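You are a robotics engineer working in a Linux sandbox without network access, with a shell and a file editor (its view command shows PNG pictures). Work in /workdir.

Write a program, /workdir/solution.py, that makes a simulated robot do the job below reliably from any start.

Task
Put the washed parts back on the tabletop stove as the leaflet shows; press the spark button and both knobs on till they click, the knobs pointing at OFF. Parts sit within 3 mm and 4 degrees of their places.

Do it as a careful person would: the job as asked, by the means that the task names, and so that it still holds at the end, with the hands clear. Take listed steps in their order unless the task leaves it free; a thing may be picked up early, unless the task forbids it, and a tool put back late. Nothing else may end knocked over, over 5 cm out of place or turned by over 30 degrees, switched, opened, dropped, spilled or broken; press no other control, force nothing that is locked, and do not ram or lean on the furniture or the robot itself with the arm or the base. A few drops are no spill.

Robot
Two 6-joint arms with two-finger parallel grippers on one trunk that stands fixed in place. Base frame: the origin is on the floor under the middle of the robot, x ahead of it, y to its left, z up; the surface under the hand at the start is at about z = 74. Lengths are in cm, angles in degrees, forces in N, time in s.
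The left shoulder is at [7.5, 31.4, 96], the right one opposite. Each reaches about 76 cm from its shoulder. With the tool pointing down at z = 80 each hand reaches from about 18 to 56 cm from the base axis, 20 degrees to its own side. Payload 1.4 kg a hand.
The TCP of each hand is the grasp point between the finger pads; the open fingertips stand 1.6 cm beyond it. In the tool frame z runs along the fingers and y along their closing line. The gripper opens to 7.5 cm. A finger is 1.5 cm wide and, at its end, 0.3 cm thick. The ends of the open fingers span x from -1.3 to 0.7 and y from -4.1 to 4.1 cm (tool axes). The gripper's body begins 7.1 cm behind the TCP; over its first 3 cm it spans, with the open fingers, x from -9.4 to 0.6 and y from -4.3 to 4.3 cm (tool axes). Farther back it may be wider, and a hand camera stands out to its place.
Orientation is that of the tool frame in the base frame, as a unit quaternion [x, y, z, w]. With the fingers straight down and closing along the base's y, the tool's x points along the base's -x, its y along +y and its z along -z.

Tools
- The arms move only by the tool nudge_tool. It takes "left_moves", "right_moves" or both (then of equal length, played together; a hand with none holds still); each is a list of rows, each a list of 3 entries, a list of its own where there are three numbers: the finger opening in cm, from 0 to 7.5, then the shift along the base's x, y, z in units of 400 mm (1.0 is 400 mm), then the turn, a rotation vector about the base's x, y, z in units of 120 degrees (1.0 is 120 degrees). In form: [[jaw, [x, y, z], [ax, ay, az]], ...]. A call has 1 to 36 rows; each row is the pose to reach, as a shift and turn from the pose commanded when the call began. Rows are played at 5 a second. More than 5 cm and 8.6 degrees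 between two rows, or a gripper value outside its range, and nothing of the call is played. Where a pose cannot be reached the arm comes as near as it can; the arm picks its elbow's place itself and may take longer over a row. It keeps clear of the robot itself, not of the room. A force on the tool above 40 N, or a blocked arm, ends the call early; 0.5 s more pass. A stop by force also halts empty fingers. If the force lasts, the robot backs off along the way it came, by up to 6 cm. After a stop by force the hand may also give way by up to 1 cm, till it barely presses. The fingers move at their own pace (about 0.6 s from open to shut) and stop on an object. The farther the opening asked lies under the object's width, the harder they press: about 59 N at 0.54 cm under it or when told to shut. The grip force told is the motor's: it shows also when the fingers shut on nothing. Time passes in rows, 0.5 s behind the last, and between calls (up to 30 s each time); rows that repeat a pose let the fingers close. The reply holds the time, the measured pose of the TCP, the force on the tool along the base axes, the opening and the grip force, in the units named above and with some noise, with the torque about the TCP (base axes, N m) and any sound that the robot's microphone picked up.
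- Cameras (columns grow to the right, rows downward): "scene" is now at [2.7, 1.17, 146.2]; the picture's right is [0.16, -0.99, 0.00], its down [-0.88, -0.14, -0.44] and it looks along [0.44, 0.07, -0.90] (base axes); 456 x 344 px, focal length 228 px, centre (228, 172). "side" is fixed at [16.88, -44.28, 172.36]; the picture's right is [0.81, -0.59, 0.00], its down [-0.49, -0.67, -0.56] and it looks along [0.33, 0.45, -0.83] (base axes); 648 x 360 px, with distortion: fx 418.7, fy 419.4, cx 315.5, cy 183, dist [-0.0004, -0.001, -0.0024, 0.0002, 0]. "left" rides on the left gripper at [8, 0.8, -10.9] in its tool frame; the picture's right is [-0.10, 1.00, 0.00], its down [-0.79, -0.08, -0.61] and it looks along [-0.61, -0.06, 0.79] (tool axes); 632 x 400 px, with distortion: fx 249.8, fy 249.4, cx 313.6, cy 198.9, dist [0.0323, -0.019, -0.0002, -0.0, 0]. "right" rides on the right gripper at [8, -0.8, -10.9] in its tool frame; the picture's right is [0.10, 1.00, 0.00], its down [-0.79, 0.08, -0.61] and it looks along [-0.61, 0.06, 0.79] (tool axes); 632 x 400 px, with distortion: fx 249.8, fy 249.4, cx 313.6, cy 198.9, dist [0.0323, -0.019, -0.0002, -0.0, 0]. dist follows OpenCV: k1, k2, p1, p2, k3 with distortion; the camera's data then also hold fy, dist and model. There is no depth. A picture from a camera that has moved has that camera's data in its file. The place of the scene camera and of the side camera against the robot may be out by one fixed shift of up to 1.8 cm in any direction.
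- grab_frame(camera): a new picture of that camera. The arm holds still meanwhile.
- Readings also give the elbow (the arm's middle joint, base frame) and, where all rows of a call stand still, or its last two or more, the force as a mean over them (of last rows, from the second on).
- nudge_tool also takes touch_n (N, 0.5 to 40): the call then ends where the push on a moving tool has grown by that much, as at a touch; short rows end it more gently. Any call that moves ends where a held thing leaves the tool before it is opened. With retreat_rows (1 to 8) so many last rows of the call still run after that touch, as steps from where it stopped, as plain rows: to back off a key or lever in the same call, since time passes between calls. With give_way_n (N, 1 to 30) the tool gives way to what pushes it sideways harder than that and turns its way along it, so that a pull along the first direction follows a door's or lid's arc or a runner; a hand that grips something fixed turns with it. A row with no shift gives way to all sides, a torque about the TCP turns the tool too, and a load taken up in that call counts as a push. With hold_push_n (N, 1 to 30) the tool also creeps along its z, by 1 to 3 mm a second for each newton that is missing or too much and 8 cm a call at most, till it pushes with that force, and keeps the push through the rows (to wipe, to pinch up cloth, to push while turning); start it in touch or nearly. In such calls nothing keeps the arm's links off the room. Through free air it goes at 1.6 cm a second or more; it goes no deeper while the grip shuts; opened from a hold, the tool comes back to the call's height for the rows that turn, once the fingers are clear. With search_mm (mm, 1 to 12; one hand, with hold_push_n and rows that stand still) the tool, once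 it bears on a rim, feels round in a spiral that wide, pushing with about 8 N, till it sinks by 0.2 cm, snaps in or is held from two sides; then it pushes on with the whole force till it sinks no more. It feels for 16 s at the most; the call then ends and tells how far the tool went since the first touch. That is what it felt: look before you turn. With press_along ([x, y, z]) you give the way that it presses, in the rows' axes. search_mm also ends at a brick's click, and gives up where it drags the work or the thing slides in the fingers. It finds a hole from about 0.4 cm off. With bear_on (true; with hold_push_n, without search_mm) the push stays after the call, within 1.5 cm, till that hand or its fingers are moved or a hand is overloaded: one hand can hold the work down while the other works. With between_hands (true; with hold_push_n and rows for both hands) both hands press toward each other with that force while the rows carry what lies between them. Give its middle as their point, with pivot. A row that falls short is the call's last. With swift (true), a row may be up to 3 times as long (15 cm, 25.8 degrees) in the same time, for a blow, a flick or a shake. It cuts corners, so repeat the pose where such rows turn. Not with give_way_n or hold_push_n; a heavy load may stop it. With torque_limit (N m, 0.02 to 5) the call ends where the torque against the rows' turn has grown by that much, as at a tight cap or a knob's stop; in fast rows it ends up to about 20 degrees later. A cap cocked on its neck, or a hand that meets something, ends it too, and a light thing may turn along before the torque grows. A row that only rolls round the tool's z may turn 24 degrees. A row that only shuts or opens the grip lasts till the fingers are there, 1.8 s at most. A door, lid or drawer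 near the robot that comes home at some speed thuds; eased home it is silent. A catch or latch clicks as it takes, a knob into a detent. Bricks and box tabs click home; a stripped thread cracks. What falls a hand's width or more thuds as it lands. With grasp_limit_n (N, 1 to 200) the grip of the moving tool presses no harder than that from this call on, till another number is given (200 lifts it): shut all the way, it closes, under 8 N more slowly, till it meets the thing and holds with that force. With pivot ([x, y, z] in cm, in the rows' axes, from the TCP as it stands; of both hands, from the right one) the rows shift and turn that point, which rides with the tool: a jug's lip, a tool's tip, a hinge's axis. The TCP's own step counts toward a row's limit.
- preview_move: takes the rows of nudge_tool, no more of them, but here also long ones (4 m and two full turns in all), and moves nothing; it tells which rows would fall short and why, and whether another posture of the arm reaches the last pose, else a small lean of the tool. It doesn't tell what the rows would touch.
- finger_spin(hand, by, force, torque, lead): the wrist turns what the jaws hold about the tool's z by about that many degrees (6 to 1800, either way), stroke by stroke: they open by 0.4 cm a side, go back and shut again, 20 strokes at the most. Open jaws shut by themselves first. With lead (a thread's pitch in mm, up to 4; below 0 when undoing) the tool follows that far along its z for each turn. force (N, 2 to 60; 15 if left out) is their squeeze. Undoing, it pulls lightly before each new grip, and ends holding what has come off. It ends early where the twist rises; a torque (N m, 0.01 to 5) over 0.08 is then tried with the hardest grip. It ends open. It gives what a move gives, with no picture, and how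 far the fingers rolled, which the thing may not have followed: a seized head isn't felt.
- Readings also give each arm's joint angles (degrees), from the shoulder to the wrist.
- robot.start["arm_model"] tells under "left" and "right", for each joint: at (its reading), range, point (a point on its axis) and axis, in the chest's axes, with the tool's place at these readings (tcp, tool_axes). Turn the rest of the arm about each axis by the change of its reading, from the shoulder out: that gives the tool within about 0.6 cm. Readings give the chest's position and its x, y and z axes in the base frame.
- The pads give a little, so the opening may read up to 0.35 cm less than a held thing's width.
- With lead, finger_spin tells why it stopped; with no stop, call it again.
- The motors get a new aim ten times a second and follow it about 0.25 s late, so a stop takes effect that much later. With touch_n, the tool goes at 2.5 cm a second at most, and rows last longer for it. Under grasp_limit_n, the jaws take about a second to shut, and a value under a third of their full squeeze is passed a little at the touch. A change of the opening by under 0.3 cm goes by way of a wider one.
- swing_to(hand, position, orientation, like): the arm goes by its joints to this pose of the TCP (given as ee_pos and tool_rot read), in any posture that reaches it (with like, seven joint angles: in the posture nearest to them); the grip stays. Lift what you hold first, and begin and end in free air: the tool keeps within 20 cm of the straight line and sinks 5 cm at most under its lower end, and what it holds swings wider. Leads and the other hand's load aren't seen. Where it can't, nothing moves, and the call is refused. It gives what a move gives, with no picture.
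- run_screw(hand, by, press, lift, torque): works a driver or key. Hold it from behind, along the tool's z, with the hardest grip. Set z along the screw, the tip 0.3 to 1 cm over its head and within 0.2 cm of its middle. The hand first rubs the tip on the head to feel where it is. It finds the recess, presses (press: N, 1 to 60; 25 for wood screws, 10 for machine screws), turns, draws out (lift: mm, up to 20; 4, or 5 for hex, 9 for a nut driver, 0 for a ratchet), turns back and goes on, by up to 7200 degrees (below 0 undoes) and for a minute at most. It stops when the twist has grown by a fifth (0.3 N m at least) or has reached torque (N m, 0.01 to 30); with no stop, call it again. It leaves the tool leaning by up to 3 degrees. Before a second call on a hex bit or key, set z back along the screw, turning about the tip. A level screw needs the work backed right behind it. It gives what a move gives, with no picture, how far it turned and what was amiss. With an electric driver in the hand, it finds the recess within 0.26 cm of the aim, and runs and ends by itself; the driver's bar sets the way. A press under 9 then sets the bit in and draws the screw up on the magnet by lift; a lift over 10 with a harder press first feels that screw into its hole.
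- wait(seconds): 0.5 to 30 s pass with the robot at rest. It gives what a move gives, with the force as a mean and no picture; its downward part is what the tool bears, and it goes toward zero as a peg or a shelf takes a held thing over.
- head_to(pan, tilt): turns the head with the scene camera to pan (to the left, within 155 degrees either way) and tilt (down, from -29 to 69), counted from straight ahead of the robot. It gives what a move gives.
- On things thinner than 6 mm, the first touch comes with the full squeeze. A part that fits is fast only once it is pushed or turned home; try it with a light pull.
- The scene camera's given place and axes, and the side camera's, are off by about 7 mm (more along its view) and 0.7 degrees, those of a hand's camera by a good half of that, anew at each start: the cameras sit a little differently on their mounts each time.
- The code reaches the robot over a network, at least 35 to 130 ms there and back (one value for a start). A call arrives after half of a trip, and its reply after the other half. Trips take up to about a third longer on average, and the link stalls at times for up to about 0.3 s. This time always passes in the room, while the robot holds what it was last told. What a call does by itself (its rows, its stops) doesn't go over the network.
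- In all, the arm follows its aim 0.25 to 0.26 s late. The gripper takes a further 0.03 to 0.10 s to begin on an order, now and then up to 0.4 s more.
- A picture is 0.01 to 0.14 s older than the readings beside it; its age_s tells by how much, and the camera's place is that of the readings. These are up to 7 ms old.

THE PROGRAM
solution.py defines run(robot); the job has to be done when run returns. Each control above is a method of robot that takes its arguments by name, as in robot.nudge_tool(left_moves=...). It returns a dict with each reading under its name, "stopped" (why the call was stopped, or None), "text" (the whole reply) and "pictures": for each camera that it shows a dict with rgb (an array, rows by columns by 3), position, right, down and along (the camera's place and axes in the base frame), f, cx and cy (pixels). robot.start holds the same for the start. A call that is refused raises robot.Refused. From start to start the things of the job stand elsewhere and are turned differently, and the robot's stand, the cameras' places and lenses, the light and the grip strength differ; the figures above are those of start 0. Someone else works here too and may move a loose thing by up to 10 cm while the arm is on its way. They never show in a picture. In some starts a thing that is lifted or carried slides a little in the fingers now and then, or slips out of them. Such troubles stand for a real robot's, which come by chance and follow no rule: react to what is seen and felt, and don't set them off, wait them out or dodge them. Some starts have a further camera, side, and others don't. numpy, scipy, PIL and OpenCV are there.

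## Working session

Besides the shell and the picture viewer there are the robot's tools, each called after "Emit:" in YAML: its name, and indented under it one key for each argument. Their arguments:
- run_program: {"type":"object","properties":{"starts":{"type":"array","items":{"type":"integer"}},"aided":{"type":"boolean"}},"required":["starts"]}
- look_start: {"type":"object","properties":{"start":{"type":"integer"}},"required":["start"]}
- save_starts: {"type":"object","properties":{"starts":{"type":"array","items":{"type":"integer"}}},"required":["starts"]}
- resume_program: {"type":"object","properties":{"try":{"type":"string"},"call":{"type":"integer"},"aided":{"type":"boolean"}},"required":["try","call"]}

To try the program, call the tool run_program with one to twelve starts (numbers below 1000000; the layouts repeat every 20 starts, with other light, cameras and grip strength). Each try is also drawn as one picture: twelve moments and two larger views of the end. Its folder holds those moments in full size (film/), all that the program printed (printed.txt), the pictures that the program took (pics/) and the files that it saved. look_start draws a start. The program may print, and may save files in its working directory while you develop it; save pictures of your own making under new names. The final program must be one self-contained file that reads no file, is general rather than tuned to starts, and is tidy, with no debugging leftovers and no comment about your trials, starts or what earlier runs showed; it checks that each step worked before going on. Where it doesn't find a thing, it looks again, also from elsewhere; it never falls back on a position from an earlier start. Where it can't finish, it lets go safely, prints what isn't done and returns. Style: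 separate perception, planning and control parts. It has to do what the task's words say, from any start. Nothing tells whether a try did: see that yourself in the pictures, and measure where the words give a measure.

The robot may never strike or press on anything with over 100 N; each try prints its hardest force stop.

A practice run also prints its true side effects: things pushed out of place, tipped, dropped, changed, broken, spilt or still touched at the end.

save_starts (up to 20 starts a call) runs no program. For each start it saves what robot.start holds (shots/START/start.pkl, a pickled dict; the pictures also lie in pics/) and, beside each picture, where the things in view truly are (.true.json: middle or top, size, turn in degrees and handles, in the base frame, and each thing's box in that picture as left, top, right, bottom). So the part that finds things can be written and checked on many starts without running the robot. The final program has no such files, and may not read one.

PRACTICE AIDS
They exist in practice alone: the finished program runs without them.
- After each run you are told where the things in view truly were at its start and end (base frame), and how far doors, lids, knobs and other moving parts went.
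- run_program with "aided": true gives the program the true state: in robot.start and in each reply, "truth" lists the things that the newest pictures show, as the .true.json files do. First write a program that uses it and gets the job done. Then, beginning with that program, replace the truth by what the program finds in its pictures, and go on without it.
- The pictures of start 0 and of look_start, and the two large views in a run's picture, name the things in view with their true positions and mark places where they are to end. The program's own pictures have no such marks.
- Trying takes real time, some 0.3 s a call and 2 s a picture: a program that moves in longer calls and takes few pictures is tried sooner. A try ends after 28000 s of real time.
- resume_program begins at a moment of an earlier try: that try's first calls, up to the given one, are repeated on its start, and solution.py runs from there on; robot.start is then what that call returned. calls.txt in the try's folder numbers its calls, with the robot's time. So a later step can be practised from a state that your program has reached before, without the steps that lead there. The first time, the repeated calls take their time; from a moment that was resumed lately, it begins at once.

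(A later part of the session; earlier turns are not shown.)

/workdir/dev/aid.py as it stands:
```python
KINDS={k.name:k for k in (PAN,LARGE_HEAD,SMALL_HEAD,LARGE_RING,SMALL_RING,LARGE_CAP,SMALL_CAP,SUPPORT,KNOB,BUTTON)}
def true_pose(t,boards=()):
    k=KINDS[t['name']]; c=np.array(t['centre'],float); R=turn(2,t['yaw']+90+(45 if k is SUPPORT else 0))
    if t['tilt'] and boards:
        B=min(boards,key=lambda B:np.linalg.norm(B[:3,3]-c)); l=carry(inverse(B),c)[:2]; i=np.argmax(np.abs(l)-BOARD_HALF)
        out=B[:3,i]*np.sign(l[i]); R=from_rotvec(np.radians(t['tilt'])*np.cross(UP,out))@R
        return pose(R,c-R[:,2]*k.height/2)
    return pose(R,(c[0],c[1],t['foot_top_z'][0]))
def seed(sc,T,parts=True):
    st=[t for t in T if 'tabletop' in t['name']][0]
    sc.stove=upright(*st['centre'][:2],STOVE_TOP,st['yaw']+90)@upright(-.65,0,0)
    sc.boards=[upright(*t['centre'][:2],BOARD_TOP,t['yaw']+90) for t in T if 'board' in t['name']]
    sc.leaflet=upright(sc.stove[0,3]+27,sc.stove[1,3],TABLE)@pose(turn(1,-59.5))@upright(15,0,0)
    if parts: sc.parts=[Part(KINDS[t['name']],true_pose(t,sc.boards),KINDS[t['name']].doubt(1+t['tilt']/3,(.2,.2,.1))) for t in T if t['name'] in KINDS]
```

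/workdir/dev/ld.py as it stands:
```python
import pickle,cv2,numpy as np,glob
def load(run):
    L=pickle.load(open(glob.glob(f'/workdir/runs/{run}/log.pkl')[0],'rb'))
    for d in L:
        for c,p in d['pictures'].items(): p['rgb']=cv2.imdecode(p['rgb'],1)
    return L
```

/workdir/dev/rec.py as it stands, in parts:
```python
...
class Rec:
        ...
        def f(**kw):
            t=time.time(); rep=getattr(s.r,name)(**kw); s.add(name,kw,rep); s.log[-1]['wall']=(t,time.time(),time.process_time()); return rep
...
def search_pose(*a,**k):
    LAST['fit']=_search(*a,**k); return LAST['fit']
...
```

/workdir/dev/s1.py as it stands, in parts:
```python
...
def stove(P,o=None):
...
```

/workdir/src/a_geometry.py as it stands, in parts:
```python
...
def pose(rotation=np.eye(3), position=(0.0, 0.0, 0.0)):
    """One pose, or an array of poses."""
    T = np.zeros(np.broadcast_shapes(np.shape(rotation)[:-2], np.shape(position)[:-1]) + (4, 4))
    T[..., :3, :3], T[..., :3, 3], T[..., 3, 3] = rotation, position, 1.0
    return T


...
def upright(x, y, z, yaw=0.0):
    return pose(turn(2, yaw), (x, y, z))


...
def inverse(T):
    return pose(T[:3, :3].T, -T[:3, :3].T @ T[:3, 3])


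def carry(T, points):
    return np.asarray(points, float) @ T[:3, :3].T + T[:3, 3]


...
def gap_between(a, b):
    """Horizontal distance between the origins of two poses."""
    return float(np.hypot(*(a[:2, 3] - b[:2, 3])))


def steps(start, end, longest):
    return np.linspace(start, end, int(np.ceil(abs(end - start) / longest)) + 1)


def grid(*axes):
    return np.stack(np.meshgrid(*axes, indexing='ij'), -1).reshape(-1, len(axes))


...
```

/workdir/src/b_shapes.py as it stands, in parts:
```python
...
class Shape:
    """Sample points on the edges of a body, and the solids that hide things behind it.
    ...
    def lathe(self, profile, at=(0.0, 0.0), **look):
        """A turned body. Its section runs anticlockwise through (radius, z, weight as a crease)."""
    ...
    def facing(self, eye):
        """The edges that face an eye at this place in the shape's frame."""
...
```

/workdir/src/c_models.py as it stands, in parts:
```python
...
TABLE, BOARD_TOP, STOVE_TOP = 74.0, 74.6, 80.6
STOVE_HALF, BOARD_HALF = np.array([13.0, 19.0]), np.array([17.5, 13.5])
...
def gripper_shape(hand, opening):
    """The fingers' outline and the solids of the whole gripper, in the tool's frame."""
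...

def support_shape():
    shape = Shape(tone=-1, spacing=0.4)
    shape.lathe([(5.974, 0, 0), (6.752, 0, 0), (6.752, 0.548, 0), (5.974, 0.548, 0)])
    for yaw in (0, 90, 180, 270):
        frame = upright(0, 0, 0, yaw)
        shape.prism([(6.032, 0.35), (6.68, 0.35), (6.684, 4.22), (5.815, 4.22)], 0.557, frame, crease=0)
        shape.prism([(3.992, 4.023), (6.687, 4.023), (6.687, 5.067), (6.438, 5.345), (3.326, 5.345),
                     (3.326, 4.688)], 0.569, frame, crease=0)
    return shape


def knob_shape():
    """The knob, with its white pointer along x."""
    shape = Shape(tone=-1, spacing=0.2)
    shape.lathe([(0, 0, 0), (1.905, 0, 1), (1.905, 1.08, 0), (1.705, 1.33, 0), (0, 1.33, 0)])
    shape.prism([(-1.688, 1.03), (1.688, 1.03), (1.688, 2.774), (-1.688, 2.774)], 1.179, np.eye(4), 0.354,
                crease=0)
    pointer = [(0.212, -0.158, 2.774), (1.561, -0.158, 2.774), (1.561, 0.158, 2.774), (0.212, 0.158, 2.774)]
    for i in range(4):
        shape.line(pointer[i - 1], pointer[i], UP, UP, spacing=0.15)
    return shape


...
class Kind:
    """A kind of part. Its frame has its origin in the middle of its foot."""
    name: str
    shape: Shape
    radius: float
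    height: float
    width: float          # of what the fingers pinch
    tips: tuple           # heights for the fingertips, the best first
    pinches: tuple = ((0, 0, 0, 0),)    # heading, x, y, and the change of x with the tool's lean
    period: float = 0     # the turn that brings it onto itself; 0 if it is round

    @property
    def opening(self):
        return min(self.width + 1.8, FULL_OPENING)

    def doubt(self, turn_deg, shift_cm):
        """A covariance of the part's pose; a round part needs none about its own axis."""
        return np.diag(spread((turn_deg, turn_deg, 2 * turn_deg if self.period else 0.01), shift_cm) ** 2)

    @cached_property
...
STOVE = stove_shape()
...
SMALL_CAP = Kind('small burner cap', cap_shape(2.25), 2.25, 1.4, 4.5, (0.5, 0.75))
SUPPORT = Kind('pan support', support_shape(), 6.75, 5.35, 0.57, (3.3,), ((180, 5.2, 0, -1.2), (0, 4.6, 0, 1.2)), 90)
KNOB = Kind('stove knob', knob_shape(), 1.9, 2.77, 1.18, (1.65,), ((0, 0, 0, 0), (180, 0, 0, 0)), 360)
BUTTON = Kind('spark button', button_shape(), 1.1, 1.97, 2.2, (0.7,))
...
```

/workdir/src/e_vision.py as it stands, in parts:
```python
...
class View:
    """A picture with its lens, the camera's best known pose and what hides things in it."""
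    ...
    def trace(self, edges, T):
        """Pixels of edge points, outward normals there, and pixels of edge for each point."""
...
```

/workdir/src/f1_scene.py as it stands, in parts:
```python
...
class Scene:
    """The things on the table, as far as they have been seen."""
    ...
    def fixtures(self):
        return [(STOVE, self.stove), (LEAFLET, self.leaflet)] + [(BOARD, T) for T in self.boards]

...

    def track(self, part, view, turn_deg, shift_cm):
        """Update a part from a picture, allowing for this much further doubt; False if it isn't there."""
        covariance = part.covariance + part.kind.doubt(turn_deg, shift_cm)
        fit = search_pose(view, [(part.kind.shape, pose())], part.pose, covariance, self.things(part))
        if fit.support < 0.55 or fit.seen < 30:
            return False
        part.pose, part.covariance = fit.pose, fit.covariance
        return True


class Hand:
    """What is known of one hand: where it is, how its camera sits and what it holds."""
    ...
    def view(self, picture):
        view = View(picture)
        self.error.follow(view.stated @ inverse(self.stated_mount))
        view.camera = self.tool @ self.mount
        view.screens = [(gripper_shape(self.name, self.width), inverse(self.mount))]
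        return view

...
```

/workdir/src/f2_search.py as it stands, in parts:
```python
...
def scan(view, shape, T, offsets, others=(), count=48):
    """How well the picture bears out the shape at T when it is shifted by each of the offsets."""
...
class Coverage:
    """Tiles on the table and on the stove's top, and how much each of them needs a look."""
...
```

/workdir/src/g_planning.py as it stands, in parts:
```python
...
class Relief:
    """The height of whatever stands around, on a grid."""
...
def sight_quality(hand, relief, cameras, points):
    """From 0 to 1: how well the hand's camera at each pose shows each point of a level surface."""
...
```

View /workdir/v/a.png

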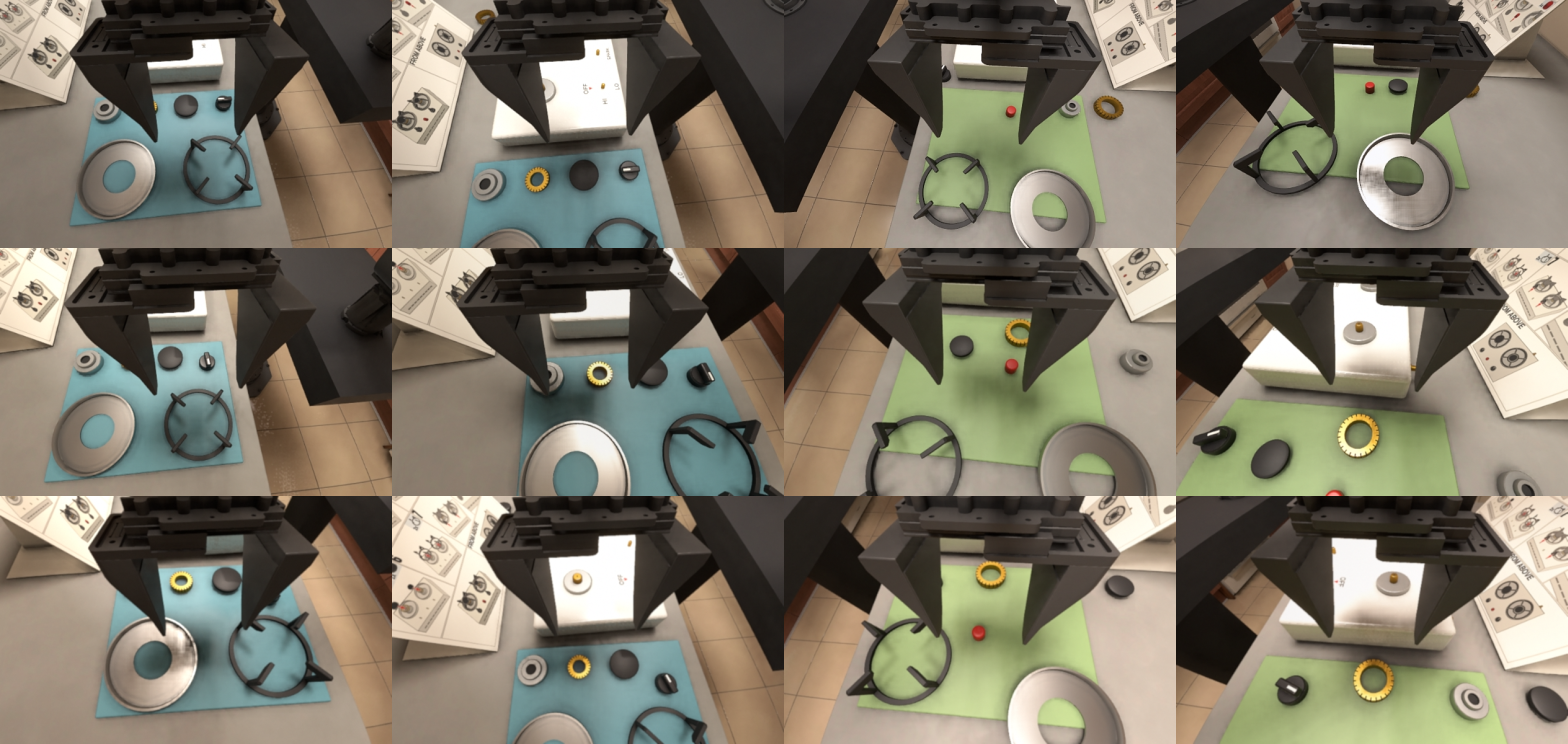

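```bash
cd /workdir && python - <<'E'
def sub(f,a,b,n=1):
    s=open(f).read(); assert a in s,(f,a); open(f,'w').write(s.replace(a,b,n))
sub('src/c_models.py','''def support_shape():
    shape = Shape(tone=-1, spacing=0.4)
    shape.lathe([(5.974, 0, 0), (6.752, 0, 0), (6.752, 0.548, 0), (5.974, 0.548, 0)])
''','''def support_foot():
    return Shape(tone=-1, spacing=0.4).lathe([(5.974, 0, 0), (6.752, 0, 0), (6.752, 0.548, 0), (5.974, 0.548, 0)])


def support_shape():
    shape = support_foot()
''')
sub('src/c_models.py','''def knob_shape():
    """The knob, with its white pointer along x."""
    shape = Shape(tone=-1, spacing=0.2)
    shape.lathe([(0, 0, 0), (1.905, 0, 1), (1.905, 1.08, 0), (1.705, 1.33, 0), (0, 1.33, 0)])
''','''def knob_foot():
    return Shape(tone=-1, spacing=0.2).lathe([(0, 0, 0), (1.905, 0, 1), (1.905, 1.08, 0), (1.705, 1.33, 0),
                                              (0, 1.33, 0)])


def knob_shape():
    """The knob, with its white pointer along x."""
    shape = knob_foot()
''')
sub('src/c_models.py','''    period: float = 0     # the turn that brings it onto itself; 0 if it is round
''','''    period: float = 0     # the turn that brings it onto itself; 0 if it is round
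    foot: Shape = None    # the round portion of a part that is not round
''')
sub('src/c_models.py','(0, 4.6, 0, 1.2)), 90)','(0, 4.6, 0, 1.2)), 90, support_foot())')
sub('src/c_models.py','(180, 0, 0, 0)), 360)','(180, 0, 0, 0)), 360, knob_foot())')
sub('src/f1_scene.py','''    def track(self, part''','''    def resting(self, kind, point):
        """The pose and its covariance of a part that stands on what lies under this point."""
        def outside(T, half):
            return (np.abs(carry(inverse(T), point)[:2]) - half).max()

        off_board = min([outside(T, BOARD_HALF) for T in self.boards], default=0.0)
        if outside(self.stove, STOVE_HALF) < 0:
            height, lean, rise = STOVE_TOP, 8.0, 0.6
        elif -0.7 < off_board < kind.radius + 0.7:
            height, lean, rise = (TABLE + BOARD_TOP) / 2, min(20 / kind.radius, 9.0), 0.3
        else:
            height, lean, rise = BOARD_TOP if off_board < 0 else TABLE, 1.0, 0.2
        return upright(*point[:2], height), kind.doubt(lean, (0.4, 0.4, rise)) + kind.doubt(0, 0)

    def track(self, part''')
sub('src/f1_scene.py',' + kind.doubt(0, 0)','')
sub('src/c_models.py','2 * turn_deg if self.period else 0.01','min(2 * turn_deg, 6) if self.period else 0.01')
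E
cat >> src/f2_search.py <<'E'


def candidates(view, kind, tiles):
    """The few points on these tiles where the picture suggests a part of this kind."""
    offsets = grid(*(steps(-side / 2, side / 2, 0.4) for side in Coverage.TILE), [0.0])
    scores = np.concatenate([scan(view, kind.foot or kind.shape, pose(position=tile), offsets) for tile in tiles])
    points = (tiles[:, None] + offsets).reshape(-1, 3)
    for _ in range(6):
        best = scores.argmax()
        if scores[best] < 0.4:
            break
        yield points[best], scores[best]
        scores[np.linalg.norm(points - points[best], axis=1) < kind.radius] = 0


def fit_part(view, scene, kind, point, others):
    """The best fit of a part that stands near the point, turned in any way."""
    guess, covariance = scene.resting(kind, point)
    eye = view.camera[:3, 3]
    guess[:3, 3] = eye + (point - eye) * (guess[2, 3] - eye[2]) / (point[2] - eye[2])
    if kind.period:
        offsets = grid(*[steps(-0.3, 0.3, 0.3)] * 2, [0.0])
        trials = [guess @ upright(0, 0, 0, yaw) for yaw in np.arange(0, kind.period, 6 if kind.radius > 4 else 10)]
        guess = max(trials, key=lambda T: scan(view, kind.shape, T, offsets, count=100).max())
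    return search_pose(view, [(kind.shape, pose())], guess, covariance, others, tries=1)
E
cat > dev/d1.py <<'E'
exec(open('/workdir/dev/ba.py').read()); exec(open('/workdir/dev/aid.py').read())
import time
def views(run):
    L=load(run); tr=Scene(); seed(tr,L[0]['truth'])
    for k,d in enumerate(L):
        if 'note' in d:
            n=d['note']; v=View(d['pictures'][n['hand']]); v.camera=n['camera']; v.screens=[(gripper_shape(n['hand'],n['width']),inverse(n['mount']))]
            h=Hand(n['hand'],L[0],L[0]['pictures'][n['hand']]); h.mount=n['mount']
            sc=Scene(); sc.stove=n['stove']; sc.boards=n['boards']; G=sc.stove@inverse(tr.stove); sc.leaflet=G@tr.leaflet
            yield k,v,h,sc,[(p.kind,G@p.pose) for p in tr.parts]
if __name__=='__main__':
  out=[]
  for run in sys.argv[2:]:
    for k,v,h,sc,truth in views(run):
        cov=Coverage(sc.stove); q=sight_quality(h,Relief(sc.fixtures()),v.camera[None],cov.tiles)[0]; t=time.time(); t1=0
        for kind in KINDS.values():
            for p,s in candidates(v,kind,cov.tiles[q>.15]):
                t0=time.time(); f=fit_part(v,sc,kind,p,[(STOVE,sc.stove)]); t1+=time.time()-t0
                K,T=min(truth,key=lambda x:gap_between(x[1],f.pose))
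                out.append(dict(run=run,k=k,kind=kind.name,scan=s,point=p,pose=f.pose,sup=f.support,seen=f.seen,near=K.name,T=T,gap=gap_between(T,f.pose),full=v.trace(kind.shape.facing(inverse(inverse(v.camera)@f.pose)[:3,3]),inverse(v.camera)@f.pose)[2].sum()))
        print(run,k,(q>.15).sum(),len(out),'%.1f %.1f'%(time.time()-t-t1,t1),end='; ',flush=True)
  pickle.dump(out,open(sys.argv[1],'wb'))
E
(python dev/d1.py dev/o1.pkl 008_start16 008_start10 008_start9 > /tmp/o1 2>&1 & python dev/d1.py dev/o2.pkl 008_start1 008_start13 008_start6 >/tmp/o2 2>&1; wait); head -c 700 /tmp/o1; tail -c 300 /tmp/o2
```

```text
008_start16 8 42 45 2.4 10.3; 008_start16 10 21 64 1.0 3.4; 008_start16 12 19 83 0.8 3.4; 008_start16 14 32 120 1.4 7.7; 008_start16 16 32 160 1.7 9.2; 008_start16 18 24 184 1.0 4.0; 008_start16 20 24 216 1.0 5.6; 008_start16 24 35 264 1.5 8.4; 008_start16 26 19 271 0.7 1.1; 008_start16 29 14 273 0.6 0.3; 008_start16 31 31 301 1.2 4.6; 008_start16 33 28 321 1.0 3.1; 008_start16 35 23 353 0.9 4.9; 008_start16 38 26 374 1.1 4.0; 008_start10 8 43 422 1.6 8.2; 008_start10 10 20 441 0.8 3.1; 008_start10 12 18 458 0.8 2.7; 008_start10 14 30 489 1.1 5.0; 008_start10 16 30 524 1.3 6.7; 008_start10 18 26 546 1.2 4.2; 008_start10 20 26 579 1.1 5.5; 008_start10 24 33 620 1.5 7.8; 008_start10 26 18 623  16 31 1052 1.1 6.6; 008_start6 18 37 1096 2.0 9.3; 008_start6 21 33 1126 1.4 5.4; 008_start6 25 32 1174 1.2 7.7; 008_start6 27 20 1190 0.8 2.3; 008_start6 29 19 1192 0.7 0.4; 008_start6 31 24 1211 0.9 3.0; 008_start6 33 36 1255 1.3 6.9; 008_start6 35 24 1298 0.9 6.6; 008_start6 37 24 1316 0.8 2.7; 
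```

```bash
cd /workdir && ls && ls src dev && wc -l src/*.py && cat src/a_geometry.py src/b_shapes.py src/c_models.py
```

```text
dev
pics
runs
shots
solution.py
src
start0
v
dev:
FP.pkl
FP2.pkl
aid.py
ba.py
ba0.py
base.py
c1.py
c2.py
c3.py
crop.py
d1.py
e1.py
e2.py
e3.py
f0.py
f1.py
g1.py
g2.py
k1.py
k2.py
kobs.pkl
ld.py
m1.py
mont.py
o1.pkl
o2.pkl
p1.py
p2.py
p3.py
plan0.py
pm.py
pm_10.pkl
pviews.pkl
rec.py
s1.py
s2.py
s3.py
s4.py
s5.py
s6.py
s7.py
t1.py
t2.py
t3.py
t4.py
x1.py
x2.py

src:
a_geometry.py
b_shapes.py
c_models.py
d_arm.py
e_vision.py
f1_scene.py
f2_search.py
g_planning.py
h_control.py
  111 src/a_geometry.py
  181 src/b_shapes.py
  230 src/c_models.py
  113 src/d_arm.py
  256 src/e_vision.py
  129 src/f1_scene.py
   98 src/f2_search.py
  247 src/g_planning.py
   77 src/h_control.py
 1442 total
"""Reassemble the tabletop stove in the order of its leaflet.

Lengths are in cm, angles in degrees unless a name says otherwise. A pose is a 4 x 4 matrix.
"""
from dataclasses import dataclass
from functools import cached_property, lru_cache

import cv2
import numpy as np
from scipy.spatial import ConvexHull
from scipy.spatial.transform import Rotation

# ======================================================================================
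# Geometry
# ======================================================================================

UP = np.array([0.0, 0.0, 1.0])


def pose(rotation=np.eye(3), position=(0.0, 0.0, 0.0)):
    """One pose, or an array of poses."""
    T = np.zeros(np.broadcast_shapes(np.shape(rotation)[:-2], np.shape(position)[:-1]) + (4, 4))
    T[..., :3, :3], T[..., :3, 3], T[..., 3, 3] = rotation, position, 1.0
    return T


def turn(axis, degrees):
    """Rotation matrix about x (0), y (1) or z (2)."""
    c, s = np.cos(np.radians(degrees)), np.sin(np.radians(degrees))
    i, j = (axis + 1) % 3, (axis + 2) % 3
    R = np.eye(3)
    R[i, i], R[i, j], R[j, i], R[j, j] = c, -s, s, c
    return R


def upright(x, y, z, yaw=0.0):
    return pose(turn(2, yaw), (x, y, z))


def shifted(T, offset):
    return pose(T[..., :3, :3], T[..., :3, 3] + offset)


def raised(T, height):
    return shifted(T, np.multiply.outer(height, UP))


def inverse(T):
    return pose(T[:3, :3].T, -T[:3, :3].T @ T[:3, 3])


def carry(T, points):
    return np.asarray(points, float) @ T[:3, :3].T + T[:3, 3]


def from_rotvec(radians):
    return Rotation.from_rotvec(np.reshape(radians, (-1, 3))).as_matrix().reshape(np.shape(radians) + (3,))


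def to_rotvec(R):
    return Rotation.from_matrix(R).as_rotvec()


def displaced(T, step):
    """T turned about its own origin (radians, outer axes) and then shifted."""
    return pose(from_rotvec(step[..., :3]) @ T[..., :3, :3], T[..., :3, 3] + step[..., 3:])


def displacement(T, origin):
    """The step that takes `origin` to T; the inverse of displaced()."""
    return np.r_[to_rotvec(T[:3, :3] @ origin[:3, :3].T), T[:3, 3] - origin[:3, 3]]


def unit(v):
    return v / np.maximum(np.linalg.norm(v, axis=-1, keepdims=True), 1e-9)


def dot(a, b):
    return (a * b).sum(-1)


def wrap(degrees, period=360.0):
    return (degrees + period / 2) % period - period / 2


def yaw_of(T):
    return np.degrees(np.arctan2(T[1, 0] - T[0, 1], T[0, 0] + T[1, 1]))


def lean_of(T):
    return np.degrees(np.arccos(np.clip(T[2, 2], -1, 1)))


def gap_between(a, b):
    """Horizontal distance between the origins of two poses."""
    return float(np.hypot(*(a[:2, 3] - b[:2, 3])))


def steps(start, end, longest):
    return np.linspace(start, end, int(np.ceil(abs(end - start) / longest)) + 1)


def grid(*axes):
    return np.stack(np.meshgrid(*axes, indexing='ij'), -1).reshape(-1, len(axes))


def spread(turn_deg, shift_cm):
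    """Standard deviations of a pose: about x, y, z, then along x, y, z."""
    return np.r_[np.radians(np.broadcast_to(turn_deg, 3)), np.broadcast_to(shift_cm, 3)]


# ======================================================================================
# Shapes: solids with the edges that a camera sees on them
# ======================================================================================

class Drum:
    """An upright cylinder, with a bore or without."""

    def __init__(self, radius, z0, z1, bore=0.0, at=(0.0, 0.0)):
        self.radius, self.z0, self.z1, self.bore, self.at = radius, z0, z1, bore, np.array(at)

    def blocks(self, points, eye):
        """For each point, whether the solid stands between it and the eye."""
        ray = eye - points
        rise = np.where(np.abs(ray[:, 2]) < 1e-9, 1e-9, ray[:, 2])
        ta, tb = (self.z0 - points[:, 2]) / rise, (self.z1 - points[:, 2]) / rise
        t0, t1 = np.maximum(np.minimum(ta, tb), 0), np.minimum(np.maximum(ta, tb), 1)
        start, flat = points[:, :2] - self.at, ray[:, :2]
        nearest = np.clip(-(start * flat).sum(1) / np.maximum((flat * flat).sum(1), 1e-9), t0, t1)
        r0, r1, least = (np.hypot(*(start + t[:, None] * flat).T) for t in (t0, t1, nearest))
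        return (t0 < t1) & (least < self.radius) & (np.maximum(r0, r1) > self.bore)

    def surface(self, spacing):
        rings = []
        for r in steps(self.bore, self.radius, spacing):
            a = steps(0, 2 * np.pi, spacing / max(r, spacing))
            for z in steps(self.z0, self.z1, spacing) if r == self.radius else (self.z0, self.z1):
                rings.append(np.c_[r * np.cos(a), r * np.sin(a), 0 * a] + [*self.at, z])
        return np.vstack(rings)


class Block:
    """The convex hull of some corners."""

    def __init__(self, corners, grow=0.0):
        hull = ConvexHull(corners)
        self.triangles = hull.points[hull.simplices]
        self.planes = np.unique(hull.equations.round(6), axis=0) - [0, 0, 0, grow]

    def blocks(self, points, eye):
        a = points @ self.planes[:, :3].T + self.planes[:, 3]
        b = self.planes[:, :3] @ eye + self.planes[:, 3]
        t = a / np.where(np.abs(a - b) < 1e-9, 1e-9, a - b)
        enter = np.where(a > 0, np.where(b > 0, 2.0, t), 0.0).max(1)
        leave = np.where((a <= 0) & (b > 0), t, 1.0).min(1)
        return enter < leave

    def surface(self, spacing):
        patches = []
        for a, b, c in self.triangles:
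            longest = np.linalg.norm([a - b, b - c, c - a], axis=1).max()
            shares = grid(*[steps(0, 1, spacing / longest)] * 2)
            patches.append(a + shares[shares.sum(1) < 1.0001] @ [b - a, c - a])
        points = np.vstack(patches)
        sparse = np.unique((points / spacing).round(), axis=0, return_index=True)[1]
        return np.vstack([points[sparse], np.unique(self.triangles.reshape(-1, 3), axis=0)])


class Shape:
    """Sample points on the edges of a body, and the solids that hide things behind it.

    An edge lies between two faces and may be rounded. `tone` says how the body compares with
    its background along its outline: darker (-1), lighter (1) or either (0).
    """

    SKIN = 0.03

    def __init__(self, tone=0, spacing=0.25):
        self.tone, self.spacing = tone, spacing
        self.solids, self.marks = [], []
        self.edges = np.zeros((0, 18))

    def _add(self, centre, tangent, face0, face1, rounding, length, side=0, weight=1.0, tone=None,
             crease=1.0):
        n = len(centre)
        vectors = [np.broadcast_to(v, (n, 3)) for v in (centre, tangent, face0, face1)]
        numbers = [rounding, side, weight, self.tone if tone is None else tone, length / n, crease]
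        self.edges = np.vstack([self.edges, np.hstack(vectors + [np.tile(numbers, (n, 1))])])
        return self

    def rim(self, radius, z, facing0, facing1, at, **look):
        """A circular edge; its faces look outward (0), up (90), inward (180) or down (-90)."""
        n = int(np.clip(2 * np.pi * radius / self.spacing, 16, 96))
        a = np.linspace(0, 2 * np.pi, n, endpoint=False) + 0.01
        out = np.c_[np.cos(a), np.sin(a), np.zeros(n)]
        f0, f1 = (np.cos(f) * out + np.sin(f) * UP for f in np.radians([facing0, facing1]))
        return self._add(radius * out + [*at, z], np.cross(UP, out), f0, f1, 0.0, 2 * np.pi * radius, **look)

    def line(self, start, end, face0, face1, rounding=0.0, spacing=None, **look):
        start, end, f0, f1 = (np.array(v, float) for v in (start, end, face0, face1))
        length = np.linalg.norm(end - start)
        n = int(max(2, length / (spacing or self.spacing)))
        centre = start + np.outer((np.arange(n) + 0.5) / n, end - start)
        f0, f1 = unit(f0), unit(f1)
        return self._add(centre - rounding * (f0 + f1) / (1 + f0 @ f1), unit(end - start), f0, f1,
                         rounding, length, **look)

    def flanks(self, radius, z0, z1, at, **look):
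        """The two outlines of a cylinder's wall."""
        n = int(max(2, (z1 - z0) / self.spacing))
        axis = np.array([[*at, z] for z in z0 + (z1 - z0) * (np.arange(n) + 0.5) / n])
        for side in (-1, 1):
            self._add(axis, UP, UP, UP, radius, z1 - z0, side, **look)
        return self

    def lathe(self, profile, at=(0.0, 0.0), **look):
        """A turned body. Its section runs anticlockwise through (radius, z, weight as a crease)."""
        r, z, crease = np.array(profile, float).T
        r_next, z_next = np.roll(r, -1), np.roll(z, -1)
        facing = np.degrees(np.arctan2(r - r_next, z_next - z))
        for i in np.flatnonzero(r):
            self.rim(r[i], z[i], facing[i - 1], facing[i], at, crease=crease[i], **look)
            if abs(facing[i]) < 12 and z_next[i] - z[i] > 0.4:
                self.flanks((r[i] + r_next[i]) / 2, z[i], z_next[i], at, **look)
        levels = np.unique(z)
        for z0, z1 in zip(levels, levels[1:]):
            outer, inner = (np.flatnonzero((a <= z0) & (b >= z1))[0] for a, b in ((z, z_next), (z_next, z)))
            radius = np.interp([z0, z1], [z[outer], z_next[outer]], [r[outer], r_next[outer]]).min()
            bore = np.interp([z0, z1], [z_next[inner], z[inner]], [r_next[inner], r[inner]]).max()
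            if radius - bore > 2 * self.SKIN:
                self.solids.append(Drum(radius - self.SKIN, z0 + self.SKIN, z1 - self.SKIN,
                                        bore and bore + self.SKIN, at))
        return self

    def prism(self, outline, thickness, frame, rounding=0.0, **look):
        """A convex outline (x, z; anticlockwise) drawn out along y, then placed by `frame`."""
        outline = np.array(outline, float)
        along = np.roll(outline, -1, 0) - outline
        faces = np.c_[along[:, 1], np.zeros(len(outline)), -along[:, 0]] @ frame[:3, :3].T
        sides = [carry(frame, np.insert(outline, 1, s * thickness / 2, 1)) for s in (-1, 1)]
        for i in range(len(outline)):
            self.line(sides[0][i], sides[1][i], faces[i - 1], faces[i], rounding, **look)
            for s, corners in zip((-1, 1), sides):
                self.line(corners[i - 1], corners[i], faces[i - 1], s * frame[:3, 1], rounding,
                          **look)
        self.solids.append(Block(np.vstack(sides), -self.SKIN - 0.35 * rounding))
        return self

    def blocks(self, points, eye):
        hidden = np.zeros(len(points), bool)
        for solid in self.solids:
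            hidden |= solid.blocks(points, eye)
        return hidden

    @cached_property
    def cloud(self):
        """Points all over the solids."""
        return np.vstack([solid.surface(0.4) for solid in self.solids])

    def facing(self, eye):
        """The edges that face an eye at this place in the shape's frame."""
        e = self.edges
        centre, tangent, face0, face1 = e[:, 0:3], e[:, 3:6], e[:, 6:9], e[:, 9:12]
        rounding, side, weight, tone, length, crease = e[:, 12:].T
        sight = unit(eye - centre)
        seen0, seen1 = (face0 * sight).sum(1) > 0, (face1 * sight).sum(1) > 0
        outline = (seen0 != seen1) | (side != 0)
        middle, grazing = unit(face0 + face1), unit(np.cross(tangent, sight))
        grazing *= np.where(side != 0, side, np.sign((grazing * middle).sum(1)))[:, None]
        points = centre + rounding[:, None] * np.where(outline[:, None], grazing, middle)
        weight = weight * np.where(outline, 1.0, crease)
        keep = np.flatnonzero((outline | (seen0 & seen1)) & (weight > 0))
        keep = keep[~self.blocks(points[keep], eye)]
        return Edges(points[keep], tangent[keep], grazing[keep], weight[keep],
                     (tone * outline)[keep], length[keep], keep)


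@dataclass
class Edges:
    """Edge points of one shape as seen from one place, in the shape's frame."""
    points: np.ndarray
    tangent: np.ndarray
    outward: np.ndarray
    weight: np.ndarray
    tone: np.ndarray
    length: np.ndarray
    index: np.ndarray

    def only(self, keep):
        return Edges(*(values[keep] for values in vars(self).values()))


# ======================================================================================
# Models of the gripper, the stove and its parts
# ======================================================================================

TABLE, BOARD_TOP, STOVE_TOP = 74.0, 74.6, 80.6
STOVE_HALF, BOARD_HALF = np.array([13.0, 19.0]), np.array([17.5, 13.5])
BURNER_X, STEM_X, SIDE_Y = 3.97, -8.84, 9.51    # on the stove's top: x to its back, y to its left
FULL_OPENING = 7.5


def box(xs, ys, zs):
    return [(x, y, z) for x in xs for y in ys for z in zs]


def pointing(yaw, tilt=0.0):
    """Tool rotation: fingers down, camera behind them as seen along yaw, leaning on by tilt."""
    return turn(2, yaw) @ turn(1, 180.0 - tilt)


def gripper_shape(hand, opening):
    """The fingers' outline and the solids of the whole gripper, in the tool's frame."""
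    shape = Shape(tone=-1, spacing=0.3)
    plate_side = 1 if hand == 'left' else -1
    for side in (1, -1):
        def at(*corners):
            return np.array(corners) * [1, side, 1] + [0, side * opening / 2, 0]

        tip, knee, root, pad, heel, back, top = at(
            (0.615, 0.293, 1.6), (0.652, 0.753, -1.143), (0.65, 2.13, -4.4), (0.615, 0.0, 1.6),
            (-0.478, 0.0, 1.63), (-1.763, 0.0, 0.218), (-4.975, 0.215, -3.372))
        inner, front = [0, -side, 0], [1, 0, 0]
        shape.line(tip, knee, front, [-1, side, 0]).line(knee, root, front, [-1, side, 0])
        shape.line(pad, tip, front, UP, spacing=0.1).line(pad, heel, inner, UP, spacing=0.2)
        shape.line(heel, back, inner, [-1, 0, 1]).line(back, top, inner, [-1, 0, 1])
        waist = [(0.64, 0.0, -1.13), (0.64, 0.75, -1.13), (-2.93, 0.08, -1.13), (-2.93, 0.75, -1.13)]
        end = [(0.61, 0.0, 1.6), (0.61, 0.28, 1.6), (-0.47, 0.0, 1.62), (-0.47, 0.28, 1.62),
               (-1.73, 0.0, 0.19), (-1.73, 0.5, 0.19)]
        base = [(0.66, 2.55, -5.3), (0.66, 2.6, -7.2), (0.66, 0.1, -7.2), (-8.4, 0.45, -7.2),
                (-8.4, 2.6, -7.2), (-6.7, 2.55, -5.3)]
        shape.solids += [Block(at(*end, *waist), 0.08), Block(at(*waist, *base), 0.12)]
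        if side == plate_side:
            shape.solids.append(Block(at(*box((-9.4, 0.7), (-3.4, 2.8), (-8.4, -6.2)))))
    shape.solids.append(Block(box((-9.4, 0.7), (-4.5, 4.5), (-18.0, -7.0))))
    return shape


def finger_outline(hand, opening):
    shape = gripper_shape(hand, opening)
    shape.solids = []
    return shape


@lru_cache(None)
def gripper_cloud(hand, opening):
    """Points on the gripper and its camera, with the room that each of them should keep."""
    lens = pose(turn(1, -37.5), (8.0, 0.8 if hand == 'left' else -0.8, -10.9))
    camera = Block(carry(lens, box((-1.1, 1.1), (-1.6, 1.6), (-2.2, 0.0))))
    stalk = Block(box((0.0, 8.0), (-0.4, 0.4), (-12.4, -11.6)))
    points = np.vstack([solid.surface(1.0) for solid in [*gripper_shape(hand, opening).solids, camera, stalk]])
    points = points[points[:, 2] > -14]
    return points, 0.12 + 0.035 * (1.6 - points[:, 2])


def stove_shape():
    shape = Shape(tone=-1)
    (half_x, half_y), seat = STOVE_HALF, 0.81
    for side, jet in ((1, 1.005), (-1, 0.703)):
        x, y = side * half_x, side * half_y
        shape.line([x, 1 - half_y, 0], [x, half_y - 1, 0], UP, [side, 0, 0], 0.89, 1.0, tone=1, crease=0)
        shape.line([1 - half_x, y, 0], [half_x - 1, y, 0], UP, [0, side, 0], 0.89, 1.0, tone=1, crease=0)
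        y = side * SIDE_Y
        shape.lathe([(0, 0, 0), (3, 0, 1), (3, 0.46, 0), (2.79, seat, 0), (0, seat, 0)], (BURNER_X, y))
        shape.lathe([(0, seat, 0), (jet, seat, 1), (jet, 1.7, 0), (jet - 0.17, 2.07, 0), (0, 2.07, 0)],
                    (BURNER_X, y))
        shape.marks += [(-5.13, y + 0.085, 0.72, 1.9), (-6.183, y, 0.6, 0.9),    # OFF and its arrow
                        (-8.82, y + 3.426, 0.9, 1.2), (-11.879, y, 0.7, 1.4)]    # HI and LO
    for y in (-SIDE_Y, 0, SIDE_Y):
        shape.lathe([(0, 0, 0), (0.4, 0, 1), (0.4, 0.915, 0), (0.21, 1.215, 0), (0, 1.215, 0)], (STEM_X, y))
    shape.marks.append((-11.314, 0.061, 0.8, 2.5))    # SPARK
    shape.solids.append(Block(box((-half_x, half_x), (-half_y, half_y), (TABLE - STOVE_TOP, 0)), -0.4))
    return shape


def sheet_shape(half_x, half_y, thickness):
    """A flat rectangle whose face is the plane z = 0."""
    shape = Shape(tone=1, spacing=1.0)
    for side in (1, -1):
        x, y = side * half_x, side * half_y
        shape.line([x, -half_y, 0], [x, half_y, 0], UP, [side, 0, 0])
        shape.line([-half_x, y, 0], [half_x, y, 0], UP, [0, side, 0])
    shape.solids.append(Block(box((-half_x, half_x), (-half_y, half_y), (-thickness, 0)), -0.05))
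    return shape


def pan_shape():
    return Shape(spacing=0.4).lathe([(3.116, 0, 1), (7.14, 0, 1), (7.206, 1.409, 0.5), (6.912, 1.409, 0.5),
                                     (6.7, 0.31, 0), (3.116, 0.31, 0.3)])


def head_shape(radius, shoulder, boss, height, bore):
    return Shape(spacing=0.2).lathe([
        (0, 0, 0), (radius, 0, 1), (radius, shoulder - 0.1, 0.3), (radius - 0.1, shoulder, 0.3),
        (boss, shoulder, 0.5), (boss - 0.08, height, 0.5), (bore, height, 1), (bore, 1.7, 0), (0, 1.7, 0)])


def ring_shape(radius, bore):
    return Shape(spacing=0.2).lathe([(bore, 0, 1), (radius, 0, 1), (radius, 1.3, 0), (bore, 1.3, 0.5)])


def cap_shape(radius):
    return Shape(tone=-1, spacing=0.2).lathe([(0, 0, 0), (1, 0, 0), (1, 0.56, 0), (radius, 0.56, 1),
                                              (radius, 1.18, 0), (0.6 * radius, 1.32, 0), (0, 1.4, 0)])


def support_foot():
    return Shape(tone=-1, spacing=0.4).lathe([(5.974, 0, 0), (6.752, 0, 0), (6.752, 0.548, 0), (5.974, 0.548, 0)])


def support_shape():
    shape = support_foot()
    for yaw in (0, 90, 180, 270):
        frame = upright(0, 0, 0, yaw)
        shape.prism([(6.032, 0.35), (6.68, 0.35), (6.684, 4.22), (5.815, 4.22)], 0.557, frame, crease=0)
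        shape.prism([(3.992, 4.023), (6.687, 4.023), (6.687, 5.067), (6.438, 5.345), (3.326, 5.345),
                     (3.326, 4.688)], 0.569, frame, crease=0)
    return shape


def knob_foot():
    return Shape(tone=-1, spacing=0.2).lathe([(0, 0, 0), (1.905, 0, 1), (1.905, 1.08, 0), (1.705, 1.33, 0),
                                              (0, 1.33, 0)])


def knob_shape():
    """The knob, with its white pointer along x."""
    shape = knob_foot()
    shape.prism([(-1.688, 1.03), (1.688, 1.03), (1.688, 2.774), (-1.688, 2.774)], 1.179, np.eye(4), 0.354,
                crease=0)
    pointer = [(0.212, -0.158, 2.774), (1.561, -0.158, 2.774), (1.561, 0.158, 2.774), (0.212, 0.158, 2.774)]
    for i in range(4):
        shape.line(pointer[i - 1], pointer[i], UP, UP, spacing=0.15)
    return shape


def button_shape():
    return Shape(spacing=0.15).lathe([(0, 0, 0), (1.097, 0, 1), (1.097, 1.773, 0), (0.899, 1.971, 0),
                                      (0, 1.971, 0)])


@dataclass(eq=False)
class Kind:
    """A kind of part. Its frame has its origin in the middle of its foot."""
    name: str
    shape: Shape
    radius: float
    height: float
    width: float          # of what the fingers pinch
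    tips: tuple           # heights for the fingertips, the best first
    pinches: tuple = ((0, 0, 0, 0),)    # heading, x, y, and the change of x with the tool's lean
    period: float = 0     # the turn that brings it onto itself; 0 if it is round
    foot: Shape = None    # the round portion of a part that is not round

    @property
    def opening(self):
        return min(self.width + 1.8, FULL_OPENING)

    def doubt(self, turn_deg, shift_cm):
        """A covariance of the part's pose; a round part needs none about its own axis."""
        return np.diag(spread((turn_deg, turn_deg, min(2 * turn_deg, 6) if self.period else 0.01), shift_cm) ** 2)

    @cached_property
    def turns(self):
        return np.array([upright(0, 0, 0, yaw) for yaw in np.arange(0, 360, self.period or 10)])

    @cached_property
    def grips(self):
        """Poses of the tool in the part's frame, with the lean and the lack of depth of each."""
        rows = []
        for tilt in range(-10, 66, 5):
            sine = np.sin(np.radians(tilt))
            for heading, x, y, slide in self.pinches:
                R = pointing(heading, tilt)
                contact = R @ [0.5 * sine, 0, 1.6]
                lowest = min(R[2] @ [0.615, 0, 1.6], R[2] @ [-0.478, 0, 1.63])
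                rows += [(pose(R, (x + slide * sine - contact[0], y - contact[1], tip - lowest)), tilt,
                          tip - self.tips[0]) for tip in self.tips]
        return [np.array(column) for column in zip(*rows)]


STOVE = stove_shape()
BOARD = sheet_shape(*BOARD_HALF, BOARD_TOP - TABLE)
LEAFLET = sheet_shape(15.0, 21.5, 0.3)

PAN = Kind('drip pan', pan_shape(), 7.21, 1.41, 0.3, (0.5, 0.75), ((0, 0, 7.05, 0), (0, 0, -7.05, 0)))
LARGE_HEAD = Kind('large burner head', head_shape(2.815, 1.534, 1.8, 2.135, 1.006), 2.82, 2.14, 5.6, (0.4, 0.6, 0.8))
SMALL_HEAD = Kind('small burner head', head_shape(2.165, 1.463, 1.14, 2.188, 0.683), 2.17, 2.19, 4.3, (0.4, 0.6, 0.8))
LARGE_RING = Kind('large flame ring', ring_shape(2.88, 1.958), 2.88, 1.3, 5.8, (0.25, 0.5, 0.75))
SMALL_RING = Kind('small flame ring', ring_shape(2.247, 1.317), 2.25, 1.3, 4.5, (0.25, 0.5, 0.75))
LARGE_CAP = Kind('large burner cap', cap_shape(2.911), 2.91, 1.4, 5.8, (0.5, 0.75))
SMALL_CAP = Kind('small burner cap', cap_shape(2.25), 2.25, 1.4, 4.5, (0.5, 0.75))
SUPPORT = Kind('pan support', support_shape(), 6.75, 5.35, 0.57, (3.3,), ((180, 5.2, 0, -1.2), (0, 4.6, 0, 1.2)), 90, support_foot())
KNOB = Kind('stove knob', knob_shape(), 1.9, 2.77, 1.18, (1.65,), ((0, 0, 0, 0), (180, 0, 0, 0)), 360, knob_foot())
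BUTTON = Kind('spark button', button_shape(), 1.1, 1.97, 2.2, (0.7,))


@dataclass(eq=False)
class Place:
    """Where a part belongs on the stove."""
    name: str
    kind: Kind
    local: np.ndarray
    depth: float          # how far the part goes down over what receives it
    clicks: bool = False


def leaflet_places():
    """The places in the leaflet's order; the large burner is the left one."""
    sides = (('left', SIDE_Y), ('right', -SIDE_Y))
    layers = [((PAN, PAN), 0.0, 0, 0.81), ((LARGE_HEAD, SMALL_HEAD), 0.81, 0, 1.26),
              ((LARGE_RING, SMALL_RING), 2.34, 0, 0.7), ((LARGE_CAP, SMALL_CAP), 3.08, 0, 0.6),
              ((SUPPORT, SUPPORT), 0.3, 45, 1.1)]
    places = [Place(f'{side} {kind.name}', kind, upright(BURNER_X, y, z, yaw), depth)
              for kinds, z, yaw, depth in layers for kind, (side, y) in zip(kinds, sides)]
    places += [Place(f'{side} {KNOB.name}', KNOB, upright(STEM_X, y, 0.03), 1.2, True) for side, y in sides]
    return places + [Place(BUTTON.name, BUTTON, upright(STEM_X, 0, 0.03), 1.2, True)]


PLACES = leaflet_places()
```

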